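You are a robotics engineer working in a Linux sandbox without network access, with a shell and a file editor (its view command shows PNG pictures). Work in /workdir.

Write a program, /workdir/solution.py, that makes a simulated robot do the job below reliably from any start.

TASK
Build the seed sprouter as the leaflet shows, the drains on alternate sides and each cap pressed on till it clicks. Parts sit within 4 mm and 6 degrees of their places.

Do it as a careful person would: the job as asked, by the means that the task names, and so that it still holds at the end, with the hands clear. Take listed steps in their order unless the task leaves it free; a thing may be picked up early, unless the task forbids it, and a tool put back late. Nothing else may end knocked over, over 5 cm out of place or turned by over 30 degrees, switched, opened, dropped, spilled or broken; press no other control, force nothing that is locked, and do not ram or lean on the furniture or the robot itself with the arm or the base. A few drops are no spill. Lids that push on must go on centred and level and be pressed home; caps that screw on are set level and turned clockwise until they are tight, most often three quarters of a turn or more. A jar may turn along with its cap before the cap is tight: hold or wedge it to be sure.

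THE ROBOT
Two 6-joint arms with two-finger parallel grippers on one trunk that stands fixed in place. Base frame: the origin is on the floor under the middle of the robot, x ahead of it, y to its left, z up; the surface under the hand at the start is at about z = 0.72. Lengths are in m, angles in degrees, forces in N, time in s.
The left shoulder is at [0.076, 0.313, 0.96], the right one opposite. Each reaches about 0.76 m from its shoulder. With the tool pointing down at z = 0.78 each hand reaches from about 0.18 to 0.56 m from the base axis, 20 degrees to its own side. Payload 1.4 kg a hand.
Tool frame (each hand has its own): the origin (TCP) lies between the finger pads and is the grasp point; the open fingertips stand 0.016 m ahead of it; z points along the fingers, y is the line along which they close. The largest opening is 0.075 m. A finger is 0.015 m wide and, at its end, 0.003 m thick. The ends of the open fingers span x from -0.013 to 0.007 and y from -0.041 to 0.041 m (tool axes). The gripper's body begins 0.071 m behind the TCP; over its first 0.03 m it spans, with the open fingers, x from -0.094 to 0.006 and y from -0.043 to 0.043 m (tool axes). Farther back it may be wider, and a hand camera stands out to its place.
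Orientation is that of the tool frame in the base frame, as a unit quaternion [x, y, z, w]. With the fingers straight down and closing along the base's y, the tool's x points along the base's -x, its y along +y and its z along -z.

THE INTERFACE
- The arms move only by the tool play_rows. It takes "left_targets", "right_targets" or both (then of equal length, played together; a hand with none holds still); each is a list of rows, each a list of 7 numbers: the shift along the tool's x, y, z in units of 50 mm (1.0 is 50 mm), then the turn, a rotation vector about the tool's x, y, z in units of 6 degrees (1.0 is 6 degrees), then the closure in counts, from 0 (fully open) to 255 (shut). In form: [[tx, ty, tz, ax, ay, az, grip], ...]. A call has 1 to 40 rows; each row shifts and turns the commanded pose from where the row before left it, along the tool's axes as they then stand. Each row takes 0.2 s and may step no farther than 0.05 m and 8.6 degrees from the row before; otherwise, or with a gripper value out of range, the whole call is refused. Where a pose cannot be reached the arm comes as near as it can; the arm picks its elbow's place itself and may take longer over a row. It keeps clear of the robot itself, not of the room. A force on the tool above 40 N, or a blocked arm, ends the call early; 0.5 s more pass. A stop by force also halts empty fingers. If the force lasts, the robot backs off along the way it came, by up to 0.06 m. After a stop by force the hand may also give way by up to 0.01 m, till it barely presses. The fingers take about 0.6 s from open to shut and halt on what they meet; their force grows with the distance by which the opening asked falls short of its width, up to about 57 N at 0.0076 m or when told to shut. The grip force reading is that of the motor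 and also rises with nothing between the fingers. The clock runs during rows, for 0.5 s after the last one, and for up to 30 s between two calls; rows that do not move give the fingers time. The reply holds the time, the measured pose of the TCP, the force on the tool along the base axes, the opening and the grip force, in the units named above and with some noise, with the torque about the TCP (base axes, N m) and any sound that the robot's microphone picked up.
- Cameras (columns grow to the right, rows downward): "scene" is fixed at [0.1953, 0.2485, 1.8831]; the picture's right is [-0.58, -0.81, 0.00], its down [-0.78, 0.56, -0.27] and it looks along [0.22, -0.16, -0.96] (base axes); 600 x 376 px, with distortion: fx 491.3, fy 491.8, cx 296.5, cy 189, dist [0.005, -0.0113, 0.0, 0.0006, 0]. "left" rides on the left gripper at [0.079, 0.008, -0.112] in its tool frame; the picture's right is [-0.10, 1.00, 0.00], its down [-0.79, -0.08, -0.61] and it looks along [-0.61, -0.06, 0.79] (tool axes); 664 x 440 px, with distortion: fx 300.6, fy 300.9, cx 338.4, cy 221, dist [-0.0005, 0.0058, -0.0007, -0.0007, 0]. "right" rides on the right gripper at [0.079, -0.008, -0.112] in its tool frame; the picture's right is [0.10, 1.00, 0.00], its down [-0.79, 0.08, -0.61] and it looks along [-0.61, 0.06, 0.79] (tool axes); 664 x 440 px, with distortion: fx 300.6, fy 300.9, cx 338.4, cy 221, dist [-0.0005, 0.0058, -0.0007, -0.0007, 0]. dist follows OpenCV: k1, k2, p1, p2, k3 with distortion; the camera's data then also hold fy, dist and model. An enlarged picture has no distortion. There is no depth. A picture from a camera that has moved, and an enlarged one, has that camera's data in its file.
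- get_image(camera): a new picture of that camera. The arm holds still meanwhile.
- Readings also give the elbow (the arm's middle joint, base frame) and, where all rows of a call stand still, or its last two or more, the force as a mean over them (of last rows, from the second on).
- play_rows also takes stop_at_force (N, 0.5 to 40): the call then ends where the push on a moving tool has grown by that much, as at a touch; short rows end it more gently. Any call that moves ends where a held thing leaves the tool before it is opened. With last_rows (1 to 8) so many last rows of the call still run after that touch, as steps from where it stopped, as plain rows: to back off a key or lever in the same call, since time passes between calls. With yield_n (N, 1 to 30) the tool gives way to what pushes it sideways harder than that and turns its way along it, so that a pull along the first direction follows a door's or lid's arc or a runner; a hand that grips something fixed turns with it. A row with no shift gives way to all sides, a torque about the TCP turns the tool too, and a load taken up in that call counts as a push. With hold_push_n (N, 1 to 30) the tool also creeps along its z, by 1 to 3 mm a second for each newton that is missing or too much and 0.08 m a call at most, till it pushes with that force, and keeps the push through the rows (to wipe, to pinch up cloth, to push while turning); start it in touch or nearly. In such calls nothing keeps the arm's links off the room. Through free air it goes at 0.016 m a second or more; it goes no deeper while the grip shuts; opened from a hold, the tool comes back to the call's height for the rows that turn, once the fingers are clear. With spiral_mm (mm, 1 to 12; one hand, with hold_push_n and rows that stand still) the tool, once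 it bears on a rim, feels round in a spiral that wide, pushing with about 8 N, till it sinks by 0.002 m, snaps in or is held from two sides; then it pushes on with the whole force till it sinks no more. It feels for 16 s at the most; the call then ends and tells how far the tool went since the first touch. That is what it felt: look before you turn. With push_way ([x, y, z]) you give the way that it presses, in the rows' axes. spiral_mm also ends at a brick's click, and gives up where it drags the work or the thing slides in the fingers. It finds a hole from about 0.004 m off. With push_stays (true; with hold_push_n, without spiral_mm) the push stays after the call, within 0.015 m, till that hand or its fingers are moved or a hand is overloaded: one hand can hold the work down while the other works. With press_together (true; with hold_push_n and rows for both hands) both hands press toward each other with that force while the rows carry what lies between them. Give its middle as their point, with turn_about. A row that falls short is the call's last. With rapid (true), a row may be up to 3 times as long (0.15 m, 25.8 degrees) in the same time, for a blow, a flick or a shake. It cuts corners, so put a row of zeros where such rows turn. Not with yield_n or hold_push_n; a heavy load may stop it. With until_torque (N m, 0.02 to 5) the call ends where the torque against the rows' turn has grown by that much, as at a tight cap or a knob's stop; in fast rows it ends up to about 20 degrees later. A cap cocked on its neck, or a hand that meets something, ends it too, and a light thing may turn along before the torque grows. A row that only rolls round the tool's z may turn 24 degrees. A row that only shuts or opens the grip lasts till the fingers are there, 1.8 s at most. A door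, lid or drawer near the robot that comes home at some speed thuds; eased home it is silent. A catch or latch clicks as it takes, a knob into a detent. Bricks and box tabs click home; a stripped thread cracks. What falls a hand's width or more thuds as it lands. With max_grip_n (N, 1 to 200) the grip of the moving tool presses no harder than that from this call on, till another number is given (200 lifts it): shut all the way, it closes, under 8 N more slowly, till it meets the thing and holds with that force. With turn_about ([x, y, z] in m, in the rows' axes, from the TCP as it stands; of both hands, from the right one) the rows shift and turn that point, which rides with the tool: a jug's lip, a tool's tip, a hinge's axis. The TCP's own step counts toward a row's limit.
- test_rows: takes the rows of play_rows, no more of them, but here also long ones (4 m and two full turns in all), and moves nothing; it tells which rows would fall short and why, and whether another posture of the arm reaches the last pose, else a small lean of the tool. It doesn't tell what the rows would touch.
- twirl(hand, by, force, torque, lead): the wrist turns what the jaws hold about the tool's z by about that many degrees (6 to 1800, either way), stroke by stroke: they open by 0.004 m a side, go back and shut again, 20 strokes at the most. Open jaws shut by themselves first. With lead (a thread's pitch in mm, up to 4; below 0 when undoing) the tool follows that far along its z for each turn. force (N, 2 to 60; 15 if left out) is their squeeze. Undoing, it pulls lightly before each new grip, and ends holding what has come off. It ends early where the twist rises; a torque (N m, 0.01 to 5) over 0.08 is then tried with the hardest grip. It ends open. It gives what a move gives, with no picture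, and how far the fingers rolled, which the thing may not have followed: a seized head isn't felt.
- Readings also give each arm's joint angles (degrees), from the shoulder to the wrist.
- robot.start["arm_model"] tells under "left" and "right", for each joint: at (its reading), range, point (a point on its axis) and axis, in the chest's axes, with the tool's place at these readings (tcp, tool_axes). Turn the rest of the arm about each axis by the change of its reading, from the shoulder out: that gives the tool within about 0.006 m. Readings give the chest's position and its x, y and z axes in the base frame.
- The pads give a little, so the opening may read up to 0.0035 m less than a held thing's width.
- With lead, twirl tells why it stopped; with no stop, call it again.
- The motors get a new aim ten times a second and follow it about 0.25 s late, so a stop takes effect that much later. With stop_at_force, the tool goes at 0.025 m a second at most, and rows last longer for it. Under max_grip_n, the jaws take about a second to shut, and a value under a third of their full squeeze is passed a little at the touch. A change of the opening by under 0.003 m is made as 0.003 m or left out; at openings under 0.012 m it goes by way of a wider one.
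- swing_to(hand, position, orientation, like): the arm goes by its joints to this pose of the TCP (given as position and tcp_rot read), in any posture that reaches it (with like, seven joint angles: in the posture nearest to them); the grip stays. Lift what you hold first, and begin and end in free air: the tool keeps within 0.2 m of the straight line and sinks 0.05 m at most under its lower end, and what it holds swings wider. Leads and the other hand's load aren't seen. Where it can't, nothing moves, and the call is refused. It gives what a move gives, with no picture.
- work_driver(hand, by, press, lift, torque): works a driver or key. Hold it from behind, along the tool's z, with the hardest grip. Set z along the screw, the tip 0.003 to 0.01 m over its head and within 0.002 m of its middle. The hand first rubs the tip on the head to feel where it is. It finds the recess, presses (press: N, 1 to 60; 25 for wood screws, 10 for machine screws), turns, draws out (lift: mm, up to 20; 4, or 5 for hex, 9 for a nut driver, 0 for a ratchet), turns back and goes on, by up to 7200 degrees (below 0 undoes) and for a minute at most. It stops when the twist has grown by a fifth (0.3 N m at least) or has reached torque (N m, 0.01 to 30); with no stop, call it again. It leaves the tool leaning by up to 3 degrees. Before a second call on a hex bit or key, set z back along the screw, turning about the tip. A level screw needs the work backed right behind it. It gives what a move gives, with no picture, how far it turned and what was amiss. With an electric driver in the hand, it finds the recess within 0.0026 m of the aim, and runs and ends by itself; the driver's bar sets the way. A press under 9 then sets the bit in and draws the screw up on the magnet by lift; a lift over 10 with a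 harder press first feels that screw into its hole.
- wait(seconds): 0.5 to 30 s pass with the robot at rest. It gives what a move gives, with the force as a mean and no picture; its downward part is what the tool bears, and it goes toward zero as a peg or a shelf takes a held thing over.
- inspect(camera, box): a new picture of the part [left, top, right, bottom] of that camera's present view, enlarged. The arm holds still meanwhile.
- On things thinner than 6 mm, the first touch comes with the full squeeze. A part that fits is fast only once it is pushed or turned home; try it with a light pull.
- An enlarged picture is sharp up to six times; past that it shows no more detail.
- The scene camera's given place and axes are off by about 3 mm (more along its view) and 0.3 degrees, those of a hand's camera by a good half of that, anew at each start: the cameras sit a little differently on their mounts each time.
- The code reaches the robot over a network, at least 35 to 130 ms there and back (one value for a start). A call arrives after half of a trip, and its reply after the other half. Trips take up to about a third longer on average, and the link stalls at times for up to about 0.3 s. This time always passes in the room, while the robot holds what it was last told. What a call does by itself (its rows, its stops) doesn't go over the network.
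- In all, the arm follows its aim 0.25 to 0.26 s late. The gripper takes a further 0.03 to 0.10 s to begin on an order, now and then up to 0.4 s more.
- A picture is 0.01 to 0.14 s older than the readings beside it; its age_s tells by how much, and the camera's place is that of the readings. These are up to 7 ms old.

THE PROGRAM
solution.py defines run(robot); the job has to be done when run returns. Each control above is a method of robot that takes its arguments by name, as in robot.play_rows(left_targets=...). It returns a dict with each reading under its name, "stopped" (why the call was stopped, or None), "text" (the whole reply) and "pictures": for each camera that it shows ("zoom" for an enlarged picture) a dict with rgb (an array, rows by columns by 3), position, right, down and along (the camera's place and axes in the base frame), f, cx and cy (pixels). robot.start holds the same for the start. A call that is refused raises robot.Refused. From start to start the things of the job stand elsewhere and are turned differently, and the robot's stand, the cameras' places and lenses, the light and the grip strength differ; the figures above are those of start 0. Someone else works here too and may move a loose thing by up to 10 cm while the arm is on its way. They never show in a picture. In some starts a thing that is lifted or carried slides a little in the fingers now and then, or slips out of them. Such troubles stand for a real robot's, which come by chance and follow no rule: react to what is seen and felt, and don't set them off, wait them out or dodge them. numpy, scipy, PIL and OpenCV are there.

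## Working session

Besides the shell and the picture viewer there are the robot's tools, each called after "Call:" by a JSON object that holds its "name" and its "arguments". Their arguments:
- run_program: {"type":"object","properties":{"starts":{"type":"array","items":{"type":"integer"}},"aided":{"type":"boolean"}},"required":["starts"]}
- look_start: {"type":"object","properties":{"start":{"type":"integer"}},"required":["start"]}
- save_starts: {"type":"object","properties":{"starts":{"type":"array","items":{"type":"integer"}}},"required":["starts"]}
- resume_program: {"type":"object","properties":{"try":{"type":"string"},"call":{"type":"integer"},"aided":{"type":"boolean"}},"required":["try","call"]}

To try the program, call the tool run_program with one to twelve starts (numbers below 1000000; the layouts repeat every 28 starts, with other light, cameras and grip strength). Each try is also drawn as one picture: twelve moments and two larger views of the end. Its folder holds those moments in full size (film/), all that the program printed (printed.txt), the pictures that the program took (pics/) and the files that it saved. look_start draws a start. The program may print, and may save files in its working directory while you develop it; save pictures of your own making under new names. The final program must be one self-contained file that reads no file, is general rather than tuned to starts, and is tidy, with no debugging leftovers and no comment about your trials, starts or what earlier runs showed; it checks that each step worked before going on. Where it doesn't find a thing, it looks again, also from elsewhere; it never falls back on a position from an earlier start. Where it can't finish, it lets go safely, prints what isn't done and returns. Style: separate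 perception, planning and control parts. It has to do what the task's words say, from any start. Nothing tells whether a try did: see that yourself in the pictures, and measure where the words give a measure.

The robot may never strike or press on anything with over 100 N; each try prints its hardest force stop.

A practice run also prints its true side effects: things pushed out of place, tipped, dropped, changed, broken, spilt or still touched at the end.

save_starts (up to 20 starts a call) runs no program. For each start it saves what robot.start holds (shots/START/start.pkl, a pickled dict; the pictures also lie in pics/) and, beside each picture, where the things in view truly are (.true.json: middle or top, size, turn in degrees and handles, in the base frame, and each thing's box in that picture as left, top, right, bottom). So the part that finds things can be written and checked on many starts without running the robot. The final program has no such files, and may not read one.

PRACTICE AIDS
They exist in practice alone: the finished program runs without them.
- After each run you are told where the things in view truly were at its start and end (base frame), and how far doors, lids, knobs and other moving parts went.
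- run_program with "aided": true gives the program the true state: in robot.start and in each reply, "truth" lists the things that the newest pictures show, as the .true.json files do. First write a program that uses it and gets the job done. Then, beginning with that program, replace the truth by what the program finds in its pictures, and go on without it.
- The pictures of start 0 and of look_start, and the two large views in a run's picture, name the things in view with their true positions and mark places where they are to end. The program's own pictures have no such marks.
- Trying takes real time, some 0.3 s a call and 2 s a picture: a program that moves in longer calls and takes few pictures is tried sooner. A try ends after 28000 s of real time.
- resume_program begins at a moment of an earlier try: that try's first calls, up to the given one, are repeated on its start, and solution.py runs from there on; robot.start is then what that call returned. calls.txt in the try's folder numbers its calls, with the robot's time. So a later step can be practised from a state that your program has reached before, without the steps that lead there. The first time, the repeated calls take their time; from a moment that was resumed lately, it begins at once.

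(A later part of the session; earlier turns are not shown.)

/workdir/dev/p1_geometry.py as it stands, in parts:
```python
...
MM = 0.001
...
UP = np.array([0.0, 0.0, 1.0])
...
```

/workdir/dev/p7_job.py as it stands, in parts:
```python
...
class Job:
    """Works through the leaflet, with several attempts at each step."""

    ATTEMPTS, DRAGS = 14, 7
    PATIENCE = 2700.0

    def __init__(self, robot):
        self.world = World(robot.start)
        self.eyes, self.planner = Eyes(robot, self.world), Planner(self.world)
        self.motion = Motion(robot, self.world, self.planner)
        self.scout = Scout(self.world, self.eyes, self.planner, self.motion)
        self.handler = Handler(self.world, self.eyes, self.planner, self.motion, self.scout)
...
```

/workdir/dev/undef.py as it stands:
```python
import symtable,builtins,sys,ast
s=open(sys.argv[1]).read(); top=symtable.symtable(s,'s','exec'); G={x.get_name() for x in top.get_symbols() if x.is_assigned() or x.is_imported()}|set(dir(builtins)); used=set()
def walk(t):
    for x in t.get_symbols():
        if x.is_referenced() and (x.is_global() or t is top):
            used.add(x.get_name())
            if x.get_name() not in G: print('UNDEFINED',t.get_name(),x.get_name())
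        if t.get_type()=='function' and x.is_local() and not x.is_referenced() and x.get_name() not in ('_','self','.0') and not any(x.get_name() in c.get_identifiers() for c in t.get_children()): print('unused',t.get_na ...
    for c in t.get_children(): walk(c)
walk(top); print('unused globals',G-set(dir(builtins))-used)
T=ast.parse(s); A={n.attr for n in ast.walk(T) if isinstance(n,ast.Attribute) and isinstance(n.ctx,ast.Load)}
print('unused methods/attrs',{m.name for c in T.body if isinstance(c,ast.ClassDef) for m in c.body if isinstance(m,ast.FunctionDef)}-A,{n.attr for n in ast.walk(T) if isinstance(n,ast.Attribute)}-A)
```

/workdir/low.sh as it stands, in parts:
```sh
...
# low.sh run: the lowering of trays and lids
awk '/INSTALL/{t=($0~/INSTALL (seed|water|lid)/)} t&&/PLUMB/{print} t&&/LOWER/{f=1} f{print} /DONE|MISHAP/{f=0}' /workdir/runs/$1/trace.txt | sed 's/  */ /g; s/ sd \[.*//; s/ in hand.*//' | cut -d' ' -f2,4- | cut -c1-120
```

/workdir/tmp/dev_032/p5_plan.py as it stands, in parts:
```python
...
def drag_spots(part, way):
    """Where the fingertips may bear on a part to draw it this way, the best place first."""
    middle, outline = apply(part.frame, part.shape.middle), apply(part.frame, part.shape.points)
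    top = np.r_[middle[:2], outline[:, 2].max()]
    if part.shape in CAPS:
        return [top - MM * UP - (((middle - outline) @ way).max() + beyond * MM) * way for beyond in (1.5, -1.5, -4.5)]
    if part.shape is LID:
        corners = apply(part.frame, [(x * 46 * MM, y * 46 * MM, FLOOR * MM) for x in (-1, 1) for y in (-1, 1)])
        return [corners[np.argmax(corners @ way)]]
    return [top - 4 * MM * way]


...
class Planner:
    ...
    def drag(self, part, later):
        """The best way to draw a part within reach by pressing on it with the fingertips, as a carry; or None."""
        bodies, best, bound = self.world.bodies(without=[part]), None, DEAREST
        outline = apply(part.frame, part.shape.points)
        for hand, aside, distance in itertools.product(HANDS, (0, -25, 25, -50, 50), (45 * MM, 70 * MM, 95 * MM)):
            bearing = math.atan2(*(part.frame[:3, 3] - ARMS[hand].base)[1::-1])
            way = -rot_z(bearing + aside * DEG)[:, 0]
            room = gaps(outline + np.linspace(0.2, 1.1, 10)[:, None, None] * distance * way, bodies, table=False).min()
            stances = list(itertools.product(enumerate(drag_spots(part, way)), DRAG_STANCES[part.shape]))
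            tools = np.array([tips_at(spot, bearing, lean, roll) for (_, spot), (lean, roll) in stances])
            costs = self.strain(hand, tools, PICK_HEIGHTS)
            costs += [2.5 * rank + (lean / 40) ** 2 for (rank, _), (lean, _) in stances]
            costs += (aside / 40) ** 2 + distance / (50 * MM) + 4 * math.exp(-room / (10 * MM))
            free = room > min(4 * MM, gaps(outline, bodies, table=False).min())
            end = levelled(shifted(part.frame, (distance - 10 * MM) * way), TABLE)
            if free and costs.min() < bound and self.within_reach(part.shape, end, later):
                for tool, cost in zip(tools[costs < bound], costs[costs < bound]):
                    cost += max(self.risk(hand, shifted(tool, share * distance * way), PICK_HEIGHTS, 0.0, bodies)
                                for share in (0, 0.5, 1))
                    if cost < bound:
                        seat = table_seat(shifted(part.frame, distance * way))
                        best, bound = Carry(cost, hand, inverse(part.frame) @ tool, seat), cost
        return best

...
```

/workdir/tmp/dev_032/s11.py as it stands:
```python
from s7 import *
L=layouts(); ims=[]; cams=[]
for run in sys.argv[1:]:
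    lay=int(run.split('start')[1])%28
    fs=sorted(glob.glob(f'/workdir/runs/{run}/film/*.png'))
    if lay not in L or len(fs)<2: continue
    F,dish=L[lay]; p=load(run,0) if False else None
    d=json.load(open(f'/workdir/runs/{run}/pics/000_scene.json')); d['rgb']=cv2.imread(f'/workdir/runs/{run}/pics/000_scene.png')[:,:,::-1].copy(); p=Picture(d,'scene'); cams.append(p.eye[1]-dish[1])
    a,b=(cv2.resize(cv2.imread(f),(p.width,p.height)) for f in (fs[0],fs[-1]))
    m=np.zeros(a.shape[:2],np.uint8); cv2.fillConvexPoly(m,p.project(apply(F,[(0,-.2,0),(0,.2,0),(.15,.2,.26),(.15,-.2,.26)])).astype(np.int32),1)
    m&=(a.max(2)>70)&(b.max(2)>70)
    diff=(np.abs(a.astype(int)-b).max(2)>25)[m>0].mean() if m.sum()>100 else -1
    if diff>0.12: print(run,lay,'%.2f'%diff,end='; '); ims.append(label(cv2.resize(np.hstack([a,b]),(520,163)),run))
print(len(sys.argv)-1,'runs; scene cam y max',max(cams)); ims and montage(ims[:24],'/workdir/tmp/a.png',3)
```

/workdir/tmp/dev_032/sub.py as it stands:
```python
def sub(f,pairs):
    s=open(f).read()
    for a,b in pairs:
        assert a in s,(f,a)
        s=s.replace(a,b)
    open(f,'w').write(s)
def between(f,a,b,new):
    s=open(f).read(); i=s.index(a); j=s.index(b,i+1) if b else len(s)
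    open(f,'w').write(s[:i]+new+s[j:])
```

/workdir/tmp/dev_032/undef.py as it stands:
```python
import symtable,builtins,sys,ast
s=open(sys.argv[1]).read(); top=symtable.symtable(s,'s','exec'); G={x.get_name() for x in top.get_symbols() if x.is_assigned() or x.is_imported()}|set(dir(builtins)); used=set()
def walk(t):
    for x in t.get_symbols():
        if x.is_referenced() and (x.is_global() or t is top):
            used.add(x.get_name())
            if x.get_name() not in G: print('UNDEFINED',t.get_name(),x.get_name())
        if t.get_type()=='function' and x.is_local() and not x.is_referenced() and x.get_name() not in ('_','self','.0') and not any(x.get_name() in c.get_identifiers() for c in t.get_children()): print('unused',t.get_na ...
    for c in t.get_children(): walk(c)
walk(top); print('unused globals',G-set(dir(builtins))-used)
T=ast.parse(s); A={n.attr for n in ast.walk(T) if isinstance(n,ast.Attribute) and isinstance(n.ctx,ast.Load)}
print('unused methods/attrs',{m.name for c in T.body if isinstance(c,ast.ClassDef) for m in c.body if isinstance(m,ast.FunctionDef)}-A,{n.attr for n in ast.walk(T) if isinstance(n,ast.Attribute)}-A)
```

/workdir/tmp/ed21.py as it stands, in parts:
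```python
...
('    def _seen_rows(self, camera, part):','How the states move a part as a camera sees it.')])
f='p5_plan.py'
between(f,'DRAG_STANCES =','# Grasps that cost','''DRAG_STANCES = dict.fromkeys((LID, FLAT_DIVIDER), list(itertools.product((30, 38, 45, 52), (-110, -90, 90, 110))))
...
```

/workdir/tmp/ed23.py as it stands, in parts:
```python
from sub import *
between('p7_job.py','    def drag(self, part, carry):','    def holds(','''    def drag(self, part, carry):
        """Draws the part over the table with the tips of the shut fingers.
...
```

```bash
cd /workdir; for s in 136 164 192 127; do echo == $s; grep -E "DRAG|MISHAP|LOOK (True|False|None)|pushed|ADD siphon cap \([67].., *5|TAKE|ERROR" runs/033_start$s/trace.txt | sed 's/  */ /g' | cut -c1-150; done
```

```text
== 136
 20 15.6 ADD siphon cap (714,599,0.0 y0.0 t0.0) err [ 0 -1 0] true t0
 62 49.8 DRAG siphon cap (714,598,-0.0 y0.0 t0.0) left lean 66 cost 6.4 to (673,580,-0.0 y0.0 t0.0)
 64 61.1 LOOK True (714,599,-0.0 y0.0 t0.0) tip-cap [10.6 -1.6 86.1] lean 65.3 err [ 0 -1 0] true t0
 66 63.5 LOOK True (714,599,-0.0 y0.0 t0.0) tip-cap [ 9.7 0.9 44.9] lean 65.9 err [ 0 -1 0] true t0
 68 65.4 LOOK True (714,599,-0.0 y0.0 t0.0) tip-cap [10.4 1. 24.5] lean 65.9 err [ 0 -1 0] true t0
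 70 67.9 pushed 3.0 F [-4.7 -2. 4.5] drift [-0.4 -1.3 -1.8|-0.1 -0.3 0.3]
 71 68.9 pushed 3.0 F [4.6 2.4 0.3] drift [1.6 0.1 -0.9|0.1 -0.8 0.4]
 72 68.9 LOOK True (712,596,-0.0 y0.0 t0.0) tip-cap [ 9.8 1.3 17.3] lean 67.1 err [-1 -3 0] true t0
 73 70.0 pushed 3.0 F [3.1 1.8 0.8] drift [1.5 -0.3 -0.7|0.1 -0.6 0.4]
 74 70.0 LOOK True (708,594,-0.0 y0.0 t0.0) tip-cap [ 8.6 1.2 17.4] lean 67.1 err [-1 -3 0] true t0
 75 71.1 pushed 3.0 F [4.5 2. 0.2] drift [1.3 -0.2 -0.6|0.1 -0.7 0.6]
 76 71.1 LOOK True (705,592,-0.0 y0.0 t0.0) tip-cap [ 7.9 1.2 17.4] lean 67.0 err [ 0 -3 0] true t1
 77 72.2 pushed 3.0 F [5.8 3.3 0.1] drift [1.2 -0.3 -0.8|0.1 -0.7 0.6]
 78 72.2 LOOK True (701,592,-0.1 y0.0 t0.0) tip-cap [ 5.9 0. 18.2] lean 67.1 err [-1 -1 0] true t0
 79 73.3 pushed 3.0 F [4.8 2.6 0.9] drift [1.2 -0.1 -0.8|0.1 -0.7 0.6]
 80 73.3 LOOK True (697,591,-0.1 y0.0 t0.0) tip-cap [ 4.9 -0.2 18.4] lean 67.0 err [-1 0 0] true t0
 81 74.5 pushed 3.0 F [2.8 1.2 2.1] drift [1.8 0.5 -1.1|0.0 -0.7 0.5]
 82 74.5 LOOK True (694,590,-0.1 y0.0 t0.0) tip-cap [ 4.1 -0.3 18.5] lean 67.0 err [-1 0 0] true t0
 83 75.6 pushed 3.0 F [4.4 1.9 0.3] drift [1.6 0.9 -0.5|0.2 -0.7 0.6]
 84 75.6 LOOK True (690,589,-0.2 y0.0 t0.0) tip-cap [ 2.6 -0.7 18.9] lean 67.0 err [-2 1 0] true t0
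 87 78.2 ADD siphon cap (690,587,0.0 y0.0 t0.0) err [-1 0 0] true t0
 87 78.2 DRAG siphon cap (691,588,0.0 y0.0 t0.0) left lean 58 cost 3.9 to (650,569,0.0 y0.0 t0.0)
 89 80.3 LOOK True (691,587,0.0 y0.0 t0.0) tip-cap [11.7 1.5 90.2] lean 58.0 err [0 0 0] true t0
 90 80.3 LOOK True (583,444,-0.0 y-0.0 t0.0) tip-cap [-678.8 -273.6 -704. ] lean 180.0 err [0 0 0] true t0
 92 82.8 LOOK True (691,587,0.0 y0.0 t0.0) tip-cap [10.2 0.6 45.1] lean 57.4 err [0 0 0] true t0
 94 84.7 LOOK True (691,586,0.0 y0.0 t0.0) tip-cap [11.5 0.7 24. ] lean 58.0 err [ 0 -1 0] true t0
 96 87.0 pushed 3.0 F [1.9 1.5 2.5] drift [-1.0 -0.4 -1.8|0.2 -0.1 0.0]
 97 87.9 pushed 3.0 F [5.7 2.5 0.9] drift [0.2 0.2 -1.3|0.2 -0.2 0.2]
 98 87.9 LOOK True (687,584,0.0 y0.0 t0.0) tip-cap [12.5 1.1 16.9] lean 58.7 err [-1 -2 0] true t0
 99 89.0 pushed 3.0 F [5. 3.2 0.8] drift [0.2 0.4 -1.4|0.1 -0.2 0.1]
 100 89.0 LOOK True (682,582,0.0 y0.0 t0.0) tip-cap [12.6 1.2 16.9] lean 58.6 err [-2 -1 0] true t0
 101 90.1 pushed 3.0 F [4.3 1.9 1.6] drift [0.7 -0.2 -1.5|0.3 -0.4 0.0]
 102 90.1 LOOK True (678,579,0.0 y0.0 t0.0) tip-cap [12.9 1.3 16.7] lean 58.9 err [-2 -2 0] true t0
 103 91.4 pushed 3.0 F [5.7 3.3 0.3] drift [0.6 -0.3 -1.3|0.2 -0.3 0.1]
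 104 91.4 LOOK True (674,578,0.0 y0.0 t0.0) tip-cap [12.3 1. 17.1] lean 58.8 err [-2 0 0] true t0
 105 92.5 pushed 3.0 F [4.5 3. 0.6] drift [1.3 0.8 -1.3|0.1 -0.2 0.1]
 106 92.5 LOOK True (670,577,0.0 y0.0 t0.0) tip-cap [12.5 1.2 16.9] lean 58.7 err [-2 1 0] true t0
 107 93.6 pushed 3.0 F [4.5 1.8 0.6] drift [1.1 -0.1 -1.3|0.1 -0.3 0.0]
 108 93.6 LOOK True (666,574,0.0 y0.0 t0.0) tip-cap [12.4 1.1 17. ] lean 58.7 err [-2 0 0] true t0
 109 94.7 pushed 3.0 F [4.8 2.5 0.6] drift [1.6 -0.4 -1.4|0.2 -0.4 0.0]
 110 94.7 LOOK True (662,572,0.0 y0.0 t0.0) tip-cap [12.3 1.2 17. ] lean 58.9 err [-2 1 0] true t0
 111 95.8 pushed 3.0 F [4.6 2.3 1.4] drift [2.5 -0.2 -1.6|0.2 -0.5 0.1]
 112 95.8 LOOK True (658,570,-0.0 y0.0 t0.1) tip-cap [12.1 1.2 17. ] lean 58.9 err [-3 0 0] true t0
 113 97.0 pushed 3.0 F [4.3 2.4 1.7] drift [2.0 -0.4 -1.5|0.2 -0.5 0.1]
 114 97.0 LOOK True (653,568,-0.0 y0.0 t0.1) tip-cap [11.5 1.1 17.3] lean 58.9 err [-3 0 0] true t0
 115 98.1 pushed 3.0 F [4.4 1.5 0.9] drift [1.6 -0.4 -1.4|0.1 -0.3 0.0]
 116 98.1 LOOK True (648,566,-0.0 y0.0 t0.1) tip-cap [11.6 1.3 17.2] lean 58.7 err [-4 1 0] true t0
 119 100.8 ADD siphon cap (650,565,0.0 y0.0 t0.0) err [-1 0 0] true t0
== 164
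 20 14.0 ADD siphon cap (716,599,0.0 y0.0 t0.0) err [ 2 -1 0] true t0
 62 50.8 DRAG siphon cap (719,598,-0.0 y0.0 t0.0) left lean 66 cost 6.4 to (674,598,-0.0 y0.0 t0.0)
 64 62.4 LOOK True (718,599,-0.0 y0.0 t0.0) tip-cap [ 8.2 -8.5 88. ] lean 65.4 err [ 4 -1 0] true t0
 66 64.9 LOOK True (718,599,-0.0 y0.0 t0.0) tip-cap [10.9 -4.6 45.2] lean 66.2 err [ 4 -1 0] true t0
 68 66.9 LOOK True (718,599,-0.0 y0.0 t0.0) tip-cap [10.3 -4.5 26.5] lean 66.1 err [ 4 -1 0] true t0
 70 69.5 pushed 3.0 F [0.9 0. 3.2] drift [-1.0 0.1 -1.2|0.1 0.0 0.1]
 71 70.5 pushed 3.0 F [ 7.4 2.4 -1.8] drift [0.4 -0.5 -0.6|0.3 -0.6 0.1]
 72 70.5 LOOK True (715,599,-0.0 y0.0 t0.0) tip-cap [10.3 -3.8 17.5] lean 67.2 err [2 0 0] true t0
 73 71.8 pushed 3.0 F [6.6 2.1 1.1] drift [0.9 -1.0 -0.7|0.3 -0.7 0.0]
 74 71.8 LOOK True (711,598,-0.0 y0.0 t0.0) tip-cap [ 9.8 -3.7 17.4] lean 67.4 err [ 2 -1 0] true t0
 75 73.0 pushed 3.0 F [3.5 1.2 0.7] drift [0.8 -1.3 -0.7|0.2 -0.6 0.0]
 76 73.0 LOOK True (706,598,-0.0 y0.0 t0.0) tip-cap [ 9.4 -3.2 17.2] lean 67.2 err [ 1 -1 0] true t0
 77 74.2 pushed 3.0 F [4.8 1. 1.4] drift [1.0 -1.9 -0.9|0.1 -0.6 -0.1]
 78 74.2 LOOK True (703,598,-0.1 y0.0 t0.0) tip-cap [ 7.9 -3.6 17.6] lean 67.2 err [1 0 0] true t0
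 79 75.4 pushed 3.0 F [4.2 1.9 0.7] drift [1.3 -1.6 -0.9|0.1 -0.7 -0.0]
 80 75.4 LOOK True (699,598,-0.1 y0.0 t0.0) tip-cap [ 7. -3.5 17.8] lean 67.2 err [1 0 0] true t0
 81 76.6 pushed 3.0 F [4.4 1.6 0.2] drift [0.9 -2.2 -0.8|0.1 -0.7 -0.0]
 82 76.6 LOOK True (695,599,-0.1 y0.0 t0.0) tip-cap [ 6.1 -3.6 18. ] lean 67.2 err [2 1 0] true t0
 83 77.8 pushed 3.0 F [5.2 1.2 0.9] drift [1.3 -1.8 -0.6|-0.0 -0.6 -0.2]
 84 77.8 LOOK True (691,598,-0.1 y0.0 t0.0) tip-cap [ 5.8 -3.2 17.7] lean 67.2 err [ 1 -1 0] true t0
 85 79.0 pushed 3.0 F [4.2 0.7 1.5] drift [1.4 -1.9 -0.8|-0.0 -0.6 -0.2]
 86 79.0 LOOK True (687,600,-0.1 y0.0 t0.0) tip-cap [ 4.3 -4. 18.2] lean 67.3 err [1 1 0] true t0
 89 81.8 ADD siphon cap (688,599,0.0 y-0.0 t0.0) err [3 1 0] true t0
 89 81.8 DRAG siphon cap (689,599,0.0 y-0.0 t0.0) left lean 58 cost 4.2 to (648,580,0.0 y-0.0 t0.0)
 91 84.5 LOOK True (690,597,0.0 y-0.0 t0.0) tip-cap [ 9.7 3.2 85.2] lean 57.7 err [ 5 -1 0] true t0
 93 87.0 LOOK True (690,597,0.0 y-0.0 t0.0) tip-cap [12.5 0.6 50.2] lean 57.7 err [ 5 -1 0] true t0
 95 89.0 LOOK True (690,597,0.0 y-0.0 t0.0) tip-cap [10.7 -0.3 24.3] lean 57.8 err [ 5 -1 0] true t0
 97 91.5 pushed 3.0 F [3. 2.9 1.3] drift [0.3 0.2 -1.2|0.2 -0.3 0.1]
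 98 92.5 pushed 3.0 F [4.8 2.3 2. ] drift [1.2 0.7 -0.8|0.5 -0.6 0.0]
 99 92.5 LOOK True (687,596,0.0 y-0.0 t0.0) tip-cap [12.1 0.2 17.4] lean 58.9 err [ 4 -1 0] true t0
 100 93.9 pushed 3.0 F [5.1 3.7 0.2] drift [0.9 0.3 -0.8|0.4 -0.6 0.1]
 101 93.9 LOOK True (682,594,-0.0 y-0.0 t0.0) tip-cap [11.6 0.1 17.6] lean 58.8 err [ 3 -1 0] true t0
 102 95.1 pushed 3.0 F [4.1 2.3 0.9] drift [0.8 -0.3 -0.8|0.4 -0.6 0.1]
 103 95.1 LOOK True (677,592,-0.0 y-0.0 t0.0) tip-cap [11.3 -0.2 17.8] lean 58.8 err [3 0 0] true t0
 104 96.3 pushed 3.0 F [5.1 2.3 0.7] drift [1.1 0.4 -0.7|0.4 -0.6 0.1]
 105 96.3 LOOK True (674,591,-0.0 y-0.0 t0.0) tip-cap [10.8 -0.1 17.9] lean 58.9 err [3 1 0] true t0
 106 97.6 pushed 3.0 F [4.1 2. 0.2] drift [1.2 -0.4 -0.5|0.4 -0.6 0.1]
 107 97.6 LOOK True (670,588,-0.0 y-0.0 t0.0) tip-cap [ 9.7 -0.2 17.8] lean 58.8 err [2 0 0] true t0
 108 98.8 pushed 3.0 F [4.3 1.3 1.3] drift [1.1 -0.2 -0.6|0.4 -0.6 0.1]
 109 98.8 LOOK True (666,587,-0.0 y-0.0 t0.1) tip-cap [ 8.7 -0.3 17.9] lean 58.9 err [2 0 0] true t0
 110 100.0 pushed 3.0 F [3.2 1.2 0.1] drift [1.0 -0.4 -0.5|0.4 -0.6 0.1]
 111 100.0 LOOK True (662,586,-0.1 y-0.0 t0.1) tip-cap [ 7.9 -0.3 18. ] lean 58.8 err [2 1 0] true t0
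 112 101.2 pushed 3.0 F [3.7 1. 1.3] drift [1.8 -0.4 -0.8|0.4 -0.6 0.1]
 113 101.2 LOOK True (659,584,-0.1 y-0.0 t0.1) tip-cap [ 7. -0.2 17.9] lean 58.8 err [2 0 0] true t0
 114 102.4 pushed 3.0 F [3.4 0.8 1. ] drift [1.1 -0.4 -0.7|0.2 -0.4 0.2]
 115 102.4 LOOK True (654,582,-0.1 y-0.0 t0.1) tip-cap [ 6. -0.2 17.9] lean 58.6 err [1 0 0] true t0
 118 105.2 ADD siphon cap (656,582,0.0 y0.0 t0.0) err [4 0 0] true t0
== 192
 69 50.1 DRAG siphon cap (715,600,-0.0 y0.0 t0.0) left lean 66 cost 6.4 to (674,581,-0.0 y0.0 t0.0)
 71 60.5 LOOK True (715,601,-0.0 y0.0 t0.0) tip-cap [ 8.2 -4.6 86.7] lean 65.4 err [1 1 0] true t0
 73 62.9 LOOK True (715,601,-0.0 y0.0 t0.0) tip-cap [12. -0.4 44. ] lean 66.1 err [1 1 0] true t0
 75 64.8 LOOK True (715,601,-0.0 y0.0 t0.0) tip-cap [10. 0.1 24.1] lean 65.8 err [1 1 0] true t0
 77 67.2 pushed 3.0 F [-5.1 -2.9 5.7] drift [-0.2 0.7 -1.6|-0.3 -0.1 0.1]
 78 68.2 pushed 3.0 F [ 4.2 1.3 -0.7] drift [0.6 0.9 0.2|-0.1 -1.1 0.2]
 79 68.2 LOOK True (712,601,-0.0 y0.0 t0.0) tip-cap [11.2 0.3 19.3] lean 67.3 err [0 2 0] true t0
 80 69.3 pushed 3.0 F [ 5.9 3.9 -0.2] drift [1.0 1.4 -0.2|-0.3 -0.9 0.1]
 81 69.3 LOOK True (709,599,-0.0 y0.0 t0.0) tip-cap [11.2 0.4 19.1] lean 67.0 err [0 1 0] true t0
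 82 70.5 pushed 3.0 F [4.4 2.4 0.3] drift [1.1 1.1 -0.3|-0.3 -0.9 0.1]
 83 70.5 LOOK True (705,597,-0.0 y0.0 t0.0) tip-cap [10.7 0.1 19.5] lean 67.0 err [-1 1 0] true t0
 84 71.6 pushed 3.0 F [4.4 1.6 0.5] drift [1.1 1.2 0.1|-0.3 -0.7 0.2]
 85 71.6 LOOK True (701,596,-0.1 y0.0 t0.0) tip-cap [10.6 0.1 19.4] lean 67.0 err [-1 1 0] true t0
 86 72.7 pushed 3.0 F [ 5.5 2.5 -0.8] drift [0.7 0.5 0.1|-0.3 -0.7 0.2]
 87 72.7 LOOK True (697,593,-0.0 y0.0 t0.0) tip-cap [ 9.9 -0.1 19.6] lean 66.9 err [-1 1 0] true t0
 88 73.9 pushed 3.0 F [5.2 4. 0.1] drift [0.6 0.2 0.3|-0.3 -0.7 0.2]
 89 73.9 LOOK True (693,591,-0.0 y0.0 t0.0) tip-cap [ 9.7 0.2 19.6] lean 66.9 err [-1 1 0] true t0
 90 75.0 pushed 3.0 F [3.8 1.7 1.3] drift [1.4 0.9 -0.1|-0.3 -0.9 0.1]
 91 75.0 LOOK True (691,590,-0.0 y0.0 t0.1) tip-cap [ 9. 0.3 19.6] lean 67.0 err [-1 1 0] true t0
 92 76.1 pushed 3.0 F [4.7 1.5 0.2] drift [0.9 0.9 -0.1|-0.3 -0.8 0.3]
 93 76.1 LOOK True (687,588,-0.0 y0.0 t0.1) tip-cap [ 8.4 0.5 19.4] lean 66.8 err [-1 1 0] true t0
 94 77.2 pushed 3.0 F [4. 2. 0.8] drift [1.3 1.4 0.1|-0.2 -0.7 0.3]
 95 77.2 LOOK True (684,587,-0.1 y0.0 t0.1) tip-cap [ 7.4 0.4 19.5] lean 66.9 err [-1 1 0] true t0
 96 78.3 pushed 3.0 F [3.9 2.4 0.8] drift [1.6 1.0 -0.1|-0.2 -0.7 0.3]
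 97 78.3 LOOK True (681,585,-0.1 y0.0 t0.1) tip-cap [ 6.5 0.3 19.7] lean 66.9 err [-1 0 0] true t0
 100 81.1 ADD siphon cap (681,586,0.0 y0.0 t0.0) err [0 2 0] true t0
== 127
 23 15.3 ADD siphon cap (729,543,0.0 y-0.0 t0.0) err [-1 -1 0] true t0
 71 49.6 DRAG siphon cap (730,543,-0.0 y-0.0 t0.0) left lean 62 cost 5.7 to (698,511,-0.0 y-0.0 t0.0)
 73 61.6 LOOK True (730,543,-0.0 y-0.0 t0.0) tip-cap [ 8.1 -0.5 88.8] lean 61.4 err [ 0 -1 0] true t0
 75 63.9 LOOK True (730,543,-0.0 y-0.0 t0.0) tip-cap [10.6 5.4 45.7] lean 62.1 err [ 0 -1 0] true t0
 77 66.0 LOOK True (730,543,-0.0 y-0.0 t0.0) tip-cap [10.6 5.3 24.1] lean 62.1 err [ 0 -1 0] true t0
 79 68.4 pushed 3.0 F [-5.7 -2.6 4.9] drift [-0.5 0.5 -1.6|0.2 0.3 -0.4]
 80 69.4 pushed 3.0 F [ 7.1 1.8 -0.2] drift [0.5 1.3 -0.3|0.4 -0.3 -0.5]
 81 69.4 LOOK True (727,542,-0.0 y-0.0 t0.0) tip-cap [10.5 5.2 17.3] lean 62.6 err [-1 -2 0] true t0
 82 70.5 pushed 3.0 F [ 4.7 1.7 -0.1] drift [0.5 1.5 -0.7|0.5 -0.3 -0.6]
 83 70.5 LOOK True (725,539,-0.0 y-0.0 t0.0) tip-cap [ 9. 5.4 17.7] lean 62.7 err [ 0 -4 0] true t0
 84 71.5 pushed 3.0 F [4.6 0.9 0.1] drift [0.5 2.1 -0.6|0.5 -0.2 -0.4]
 85 71.5 LOOK True (723,536,-0.1 y-0.0 t0.0) tip-cap [ 8. 5.5 18. ] lean 62.7 err [ 1 -4 0] true t0
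 86 72.6 pushed 3.0 F [4.2 1.9 1.6] drift [0.1 2.9 -1.0|0.7 -0.0 -0.3]
 87 72.6 LOOK True (719,534,-0.1 y-0.0 t0.0) tip-cap [ 7. 5.4 18. ] lean 62.7 err [ 0 -4 0] true t0
 88 73.7 pushed 3.0 F [5.6 1.7 0.5] drift [-0.3 2.7 -0.4|0.8 0.0 -0.1]
 89 73.7 LOOK True (717,531,-0.1 y-0.0 t0.0) tip-cap [ 5.5 5.3 18.3] lean 62.6 err [ 1 -4 0] true t0
 92 76.4 ADD siphon cap (717,532,0.0 y0.0 t0.0) err [ 1 -3 0] true t0
 92 76.4 DRAG siphon cap (718,532,0.0 y0.0 t0.0) left lean 58 cost 4.9 to (686,500,0.0 y0.0 t0.0)
 94 78.8 LOOK True (717,533,0.0 y0.0 t0.0) tip-cap [ 9.4 1.9 91.6] lean 57.9 err [ 1 -2 0] true t0
 96 81.2 LOOK True (717,533,0.0 y0.0 t0.0) tip-cap [ 9.7 3.8 44.6] lean 57.6 err [ 1 -2 0] true t0
 98 83.0 LOOK True (717,533,0.0 y0.0 t0.0) tip-cap [ 9.9 4.6 23.2] lean 57.9 err [ 1 -2 0] true t0
 100 85.3 pushed 3.0 F [0.1 0.9 3.6] drift [-0.6 -1.0 -1.4|-0.1 -0.1 -0.1]
 101 86.2 pushed 3.0 F [ 5.5 1.5 -0.1] drift [0.7 -0.3 -1.0|0.1 -0.7 -0.2]
 102 86.2 LOOK True (715,531,0.0 y0.0 t0.0) tip-cap [ 9.8 4.3 17.7] lean 58.9 err [ 0 -4 0] true t0
 103 87.3 pushed 3.0 F [6.8 3.3 0.2] drift [0.8 0.4 -0.7|0.1 -0.8 -0.1]
 104 87.3 LOOK True (713,528,-0.0 y0.0 t0.0) tip-cap [ 8.4 4.5 18.1] lean 59.1 err [ 1 -6 0] true t0
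 105 88.4 pushed 3.0 F [4.6 1.7 0.5] drift [0.3 0.7 -0.9|0.3 -0.7 -0.1]
 106 88.4 LOOK True (710,526,-0.0 y0.0 t0.0) tip-cap [ 7.5 4.2 17.9] lean 59.1 err [ 0 -6 0] true t0
 107 89.5 pushed 3.0 F [ 5.9 2.2 -0.2] drift [0.3 1.6 -1.0|0.3 -0.7 -0.0]
 108 89.5 LOOK True (708,524,-0.0 y0.0 t0.0) tip-cap [ 6.7 4.2 18. ] lean 59.1 err [ 1 -5 0] true t0
 109 90.5 pushed 3.0 F [5.1 2.9 0.3] drift [0.2 2.2 -0.8|0.4 -0.7 0.1]
 110 90.5 LOOK True (705,521,-0.1 y0.0 t0.0) tip-cap [ 5.6 4.2 18.2] lean 59.0 err [ 0 -6 0] true t0
 111 91.7 pushed 3.0 F [4.8 1.6 0.1] drift [-0.1 2.4 -0.8|0.4 -0.6 0.0]
 112 91.7 LOOK True (703,519,-0.1 y0.0 t0.0) tip-cap [ 4.4 4.1 18.4] lean 58.9 err [ 1 -6 0] true t0
 113 92.8 pushed 3.0 F [2.8 1.1 2.6] drift [-0.5 3.0 -1.2|0.5 -0.4 0.2]
 114 92.8 LOOK True (700,517,-0.1 y0.0 t0.0) tip-cap [ 3.3 3.9 18.4] lean 58.8 err [ 0 -6 0] true t0
 117 95.5 ADD siphon cap (700,519,0.0 y0.0 t0.0) err [ 0 -3 0] true t0
```

```bash
cd /workdir/dev; cat > ../tmp/ed24.py <<'EOF'
from sub import *
sub('p5_plan.py',[
('''        return [top - MM * UP - (((middle - outline) @ way).max() + beyond * MM) * way for beyond in (1.5, -1.5, -4.5)]
''','''        far_edge = top - MM * UP - ((middle - outline) @ way).max() * way
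        return [far_edge - beyond * MM * way for beyond in (3, 1.5, -1.5, -4.5)]
'''),
('costs += [2.5 * rank +','costs += [0.7 * rank ** 2 +')])
sub('p7_job.py',[('ATTEMPTS, DRAGS = 14, 7','ATTEMPTS, DRAGS = 14, 10')])
EOF
PYTHONPATH=. python3 ../tmp/ed24.py; R=$(cd ../runs; ls -d 032_*); (python3 s7.py $R > ../tmp/s7.txt 2>&1 & (python3 s11.py $R; python3 s13.py $R) > ../tmp/s13.txt 2>&1; wait); cut -c1-200 ../tmp/s7.txt | tail -30; cut -c1-200 ../tmp/s13.txt | tail -50
```

```text
032_start100 16 leaflet 19(440l) wall 11(534l)
032_start102 18 wall 5(1l)
032_start108 24 wall 24(425l)
032_start121 9 
032_start76 20 leaflet 33(561l)
032_start78 22 wall 31(273l)
032_start81 25 leaflet 35(73l)
032_start84 0 
032_start90 6 crock 32(411l) wall 12(292l)
032_start96 12 
032_start99 15 
032_start102 18 0.46; 032_start81 25 0.20; 12 runs; scene cam y max -0.141060276376723
[40. 40. 40. 40. 40. 40. 40. 40. 40. 27. 11. 11. 18. 24. 21. 15. 14.  7.
  6.  5.  4.  6.]
030_start70 612l gap 4@20/22 (ends 40 6) Fz 20
032_start100 
032_start102 
032_start108 
032_start121 
032_start69 
032_start76 
032_start78 
032_start81 
032_start84 
032_start90 
032_start96 
032_start99 
```

```bash
cd /workdir; for r in runs/032_*; do echo "$(basename $r): $(tail -1 $r/calls.txt | awk '{print $1,$2,$3}') | $(sort $r/printed.txt | uniq -c | sed 's/  */ /g' | tr '\n' ';' | cut -c1-330)"; done; cat ov.sh; ls runs/032_start102 runs/032_start102/film
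```

```text
032_start100: 710 855.0 s |  1 The sprouter is built.;
032_start102: 743 860.1 s |  1 The sprouter is built.; 1 the siphon cap has been moved; 1 the siphon cap is not where it was;
032_start108: 1508 1599.5 s |  1 Not done: siphon cap, lid, vent cap; 11 the siphon cap does not go in;
032_start121: 771 897.5 s |  1 The sprouter is built.; 1 the siphon cap is not where it was;
032_start69: 728 816.4 s |  1 The sprouter is built.; 1 the water tray has been moved;
032_start76: 687 783.1 s |  1 The sprouter is built.;
032_start78: 692 833.7 s |  1 The sprouter is built.;
032_start81: 777 972.8 s |  1 The sprouter is built.; 1 the seed tray is not where it was;
032_start84: 750 865.8 s |  1 The sprouter is built.; 1 the seed tray has been moved;
032_start90: 686 846.2 s |  1 The sprouter is built.; 1 the siphon cap is not where it was;
032_start96: 732 903.5 s |  1 The sprouter is built.;
032_start99: 733 881.9 s |  1 The sprouter is built.; 1 the left arm was stopped: stopped in row 9 (left hand): the held thing left the tool; the commanded pose is now the measured one;
#!/bin/bash
# overview of a run's trace after the survey
awk '/SURVEY/{f=1} f' runs/$1/trace.txt | grep -E '^ *[0-9]+ +[0-9.]+ [A-Z]' | grep -v SURVEY | awk -v a=${2:-0} -v b=${3:-99999} '$1>=a && $1<=b' | cut -c1-150
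runs/032_start102:
calls.txt
film
film.png
fits.bin
pics
plays.bin
printed.txt
solution.py
trace.txt

runs/032_start102/film:
00_0s.png
01_31s.png
02_70s.png
03_105s.png
04_150s.png
05_213s.png
06_296s.png
07_391s.png
08_543s.png
09_641s.png
10_753s.png
11_860s.png
```

```bash
cd /workdir; cat dev/s11.py; python3 -c "
import cv2,numpy as np
L=[]
for s in (102,81):
    import glob
    fs=sorted(glob.glob(f'runs/032_start{s}/film/*.png'))
    L.append(np.hstack([cv2.resize(cv2.imread(f),(640,400)) for f in (fs[0],fs[-1])]))
cv2.imwrite('tmp/a.png',np.vstack(L))"
```

```text
from s7 import *
L=layouts(); ims=[]; cams=[]
for run in sys.argv[1:]:
    lay=int(run.split('start')[1])%28
    fs=sorted(glob.glob(f'/workdir/runs/{run}/film/*.png'))
    if lay not in L or len(fs)<2: continue
    F,dish=L[lay]; p=load(run,0) if False else None
    d=json.load(open(f'/workdir/runs/{run}/pics/000_scene.json')); d['rgb']=cv2.imread(f'/workdir/runs/{run}/pics/000_scene.png')[:,:,::-1].copy(); p=Picture(d,'scene'); cams.append(p.eye[1]-dish[1])
    a,b=(cv2.resize(cv2.imread(f),(p.width,p.height)) for f in (fs[0],fs[-1]))
    m=np.zeros(a.shape[:2],np.uint8); cv2.fillConvexPoly(m,p.project(apply(F,[(0,-.2,0),(0,.2,0),(.15,.2,.26),(.15,-.2,.26)])).astype(np.int32),1)
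    m&=(a.max(2)>70)&(b.max(2)>70)
    diff=(np.abs(a.astype(int)-b).max(2)>25)[m>0].mean() if m.sum()>100 else -1
    if diff>0.12: print(run,lay,'%.2f'%diff,end='; '); ims.append(label(cv2.resize(np.hstack([a,b]),(520,163)),run))
print(len(sys.argv)-1,'runs; scene cam y max',max(cams)); ims and montage(ims[:24],'/workdir/tmp/a.png',3)
```

View /workdir/tmp/a.png

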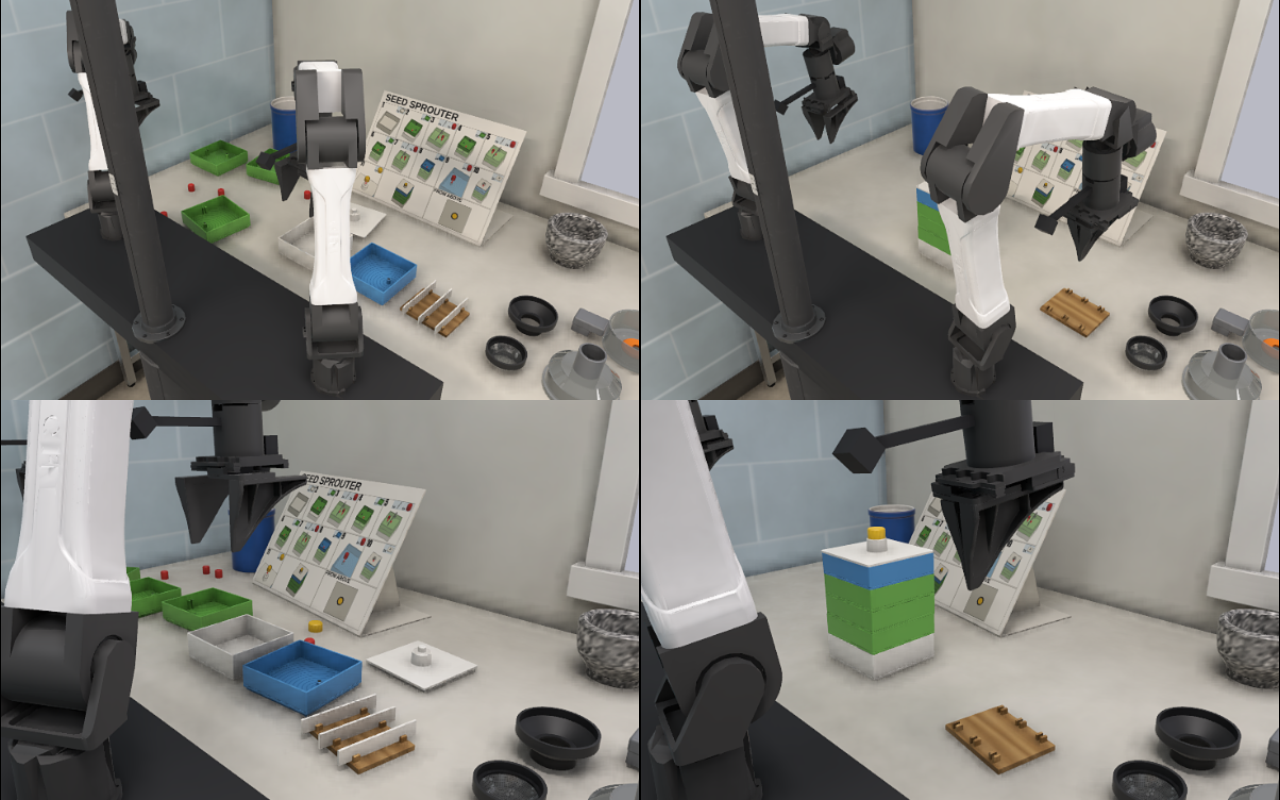

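```bash
cd /workdir && cat build.sh && ./build.sh && wc -l solution.py && awk 'length>120' solution.py | wc -l && python3 dev/undef.py solution.py
```

```text
#!/bin/bash
# build.sh [final|extra.py]
cd /workdir/dev
python3 - "$@" <<'P'
import glob,sys
s='\n\n\n'.join(open(f).read().strip('\n') for f in sorted(glob.glob('p[0-9]*_*.py')))+'\n'
if sys.argv[1:]!=['final']:
    for f in sys.argv[1:]: s+='\n\n'+open(f).read()
    s+=open('trace.py').read()
open('/workdir/solution.py','w').write(s); compile(s,'solution.py','exec'); print(len(s.split('\n')),'lines')
P
2836 lines
2835 solution.py
18
unused distance points
unused walls bottom
unused walls top
unused walls half
unused gripper_hulls opening
unused gripper_hulls sign
unused skin spacing
unused balls crook
unused link_hulls ways
unused __init__ back
unused __init__ aside
unused _find_candidates along
unused _find_candidates line
unused __init__ support
unused fit_widely widest
unused colour_masks hsv
unused _score axis
unused _score across
unused stands_out edge
unused find_fixture stance
unused find_fixture ys
unused find_fixture others
unused bodies without
unused loose shape
unused compare world
unused compare picture
unused raised frame
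unused drag_spots far_edge
unused grasps_of stances
unused grasps_of height
unused arm_gaps points
unused lambda places
unused route direct
unused inch shift
unused push force
UNDEFINED top self
unused lambda w
unused lambda a
unused lambda k
unused lambda j
unused lambda s
unused lambda s
unused lambda j
unused lambda w
unused lambda c
unused lambda j
unused lambda j
unused lambda j
unused lambda r
unused lambda a
unused lambda k
unused lambda a
unused lambda r
unused lambda a
unused lambda r
unused lambda h
unused lambda a
unused lambda k
unused lambda r
unused lambda w
unused lambda a
unused lambda r
unused lambda p
unused lambda j
unused lambda h
unused lambda w
unused lambda r
unused lambda h
unused lambda w
unused lambda r
unused globals {'Arm', 'os'}
unused methods/attrs {'__getattr__'} set()
```

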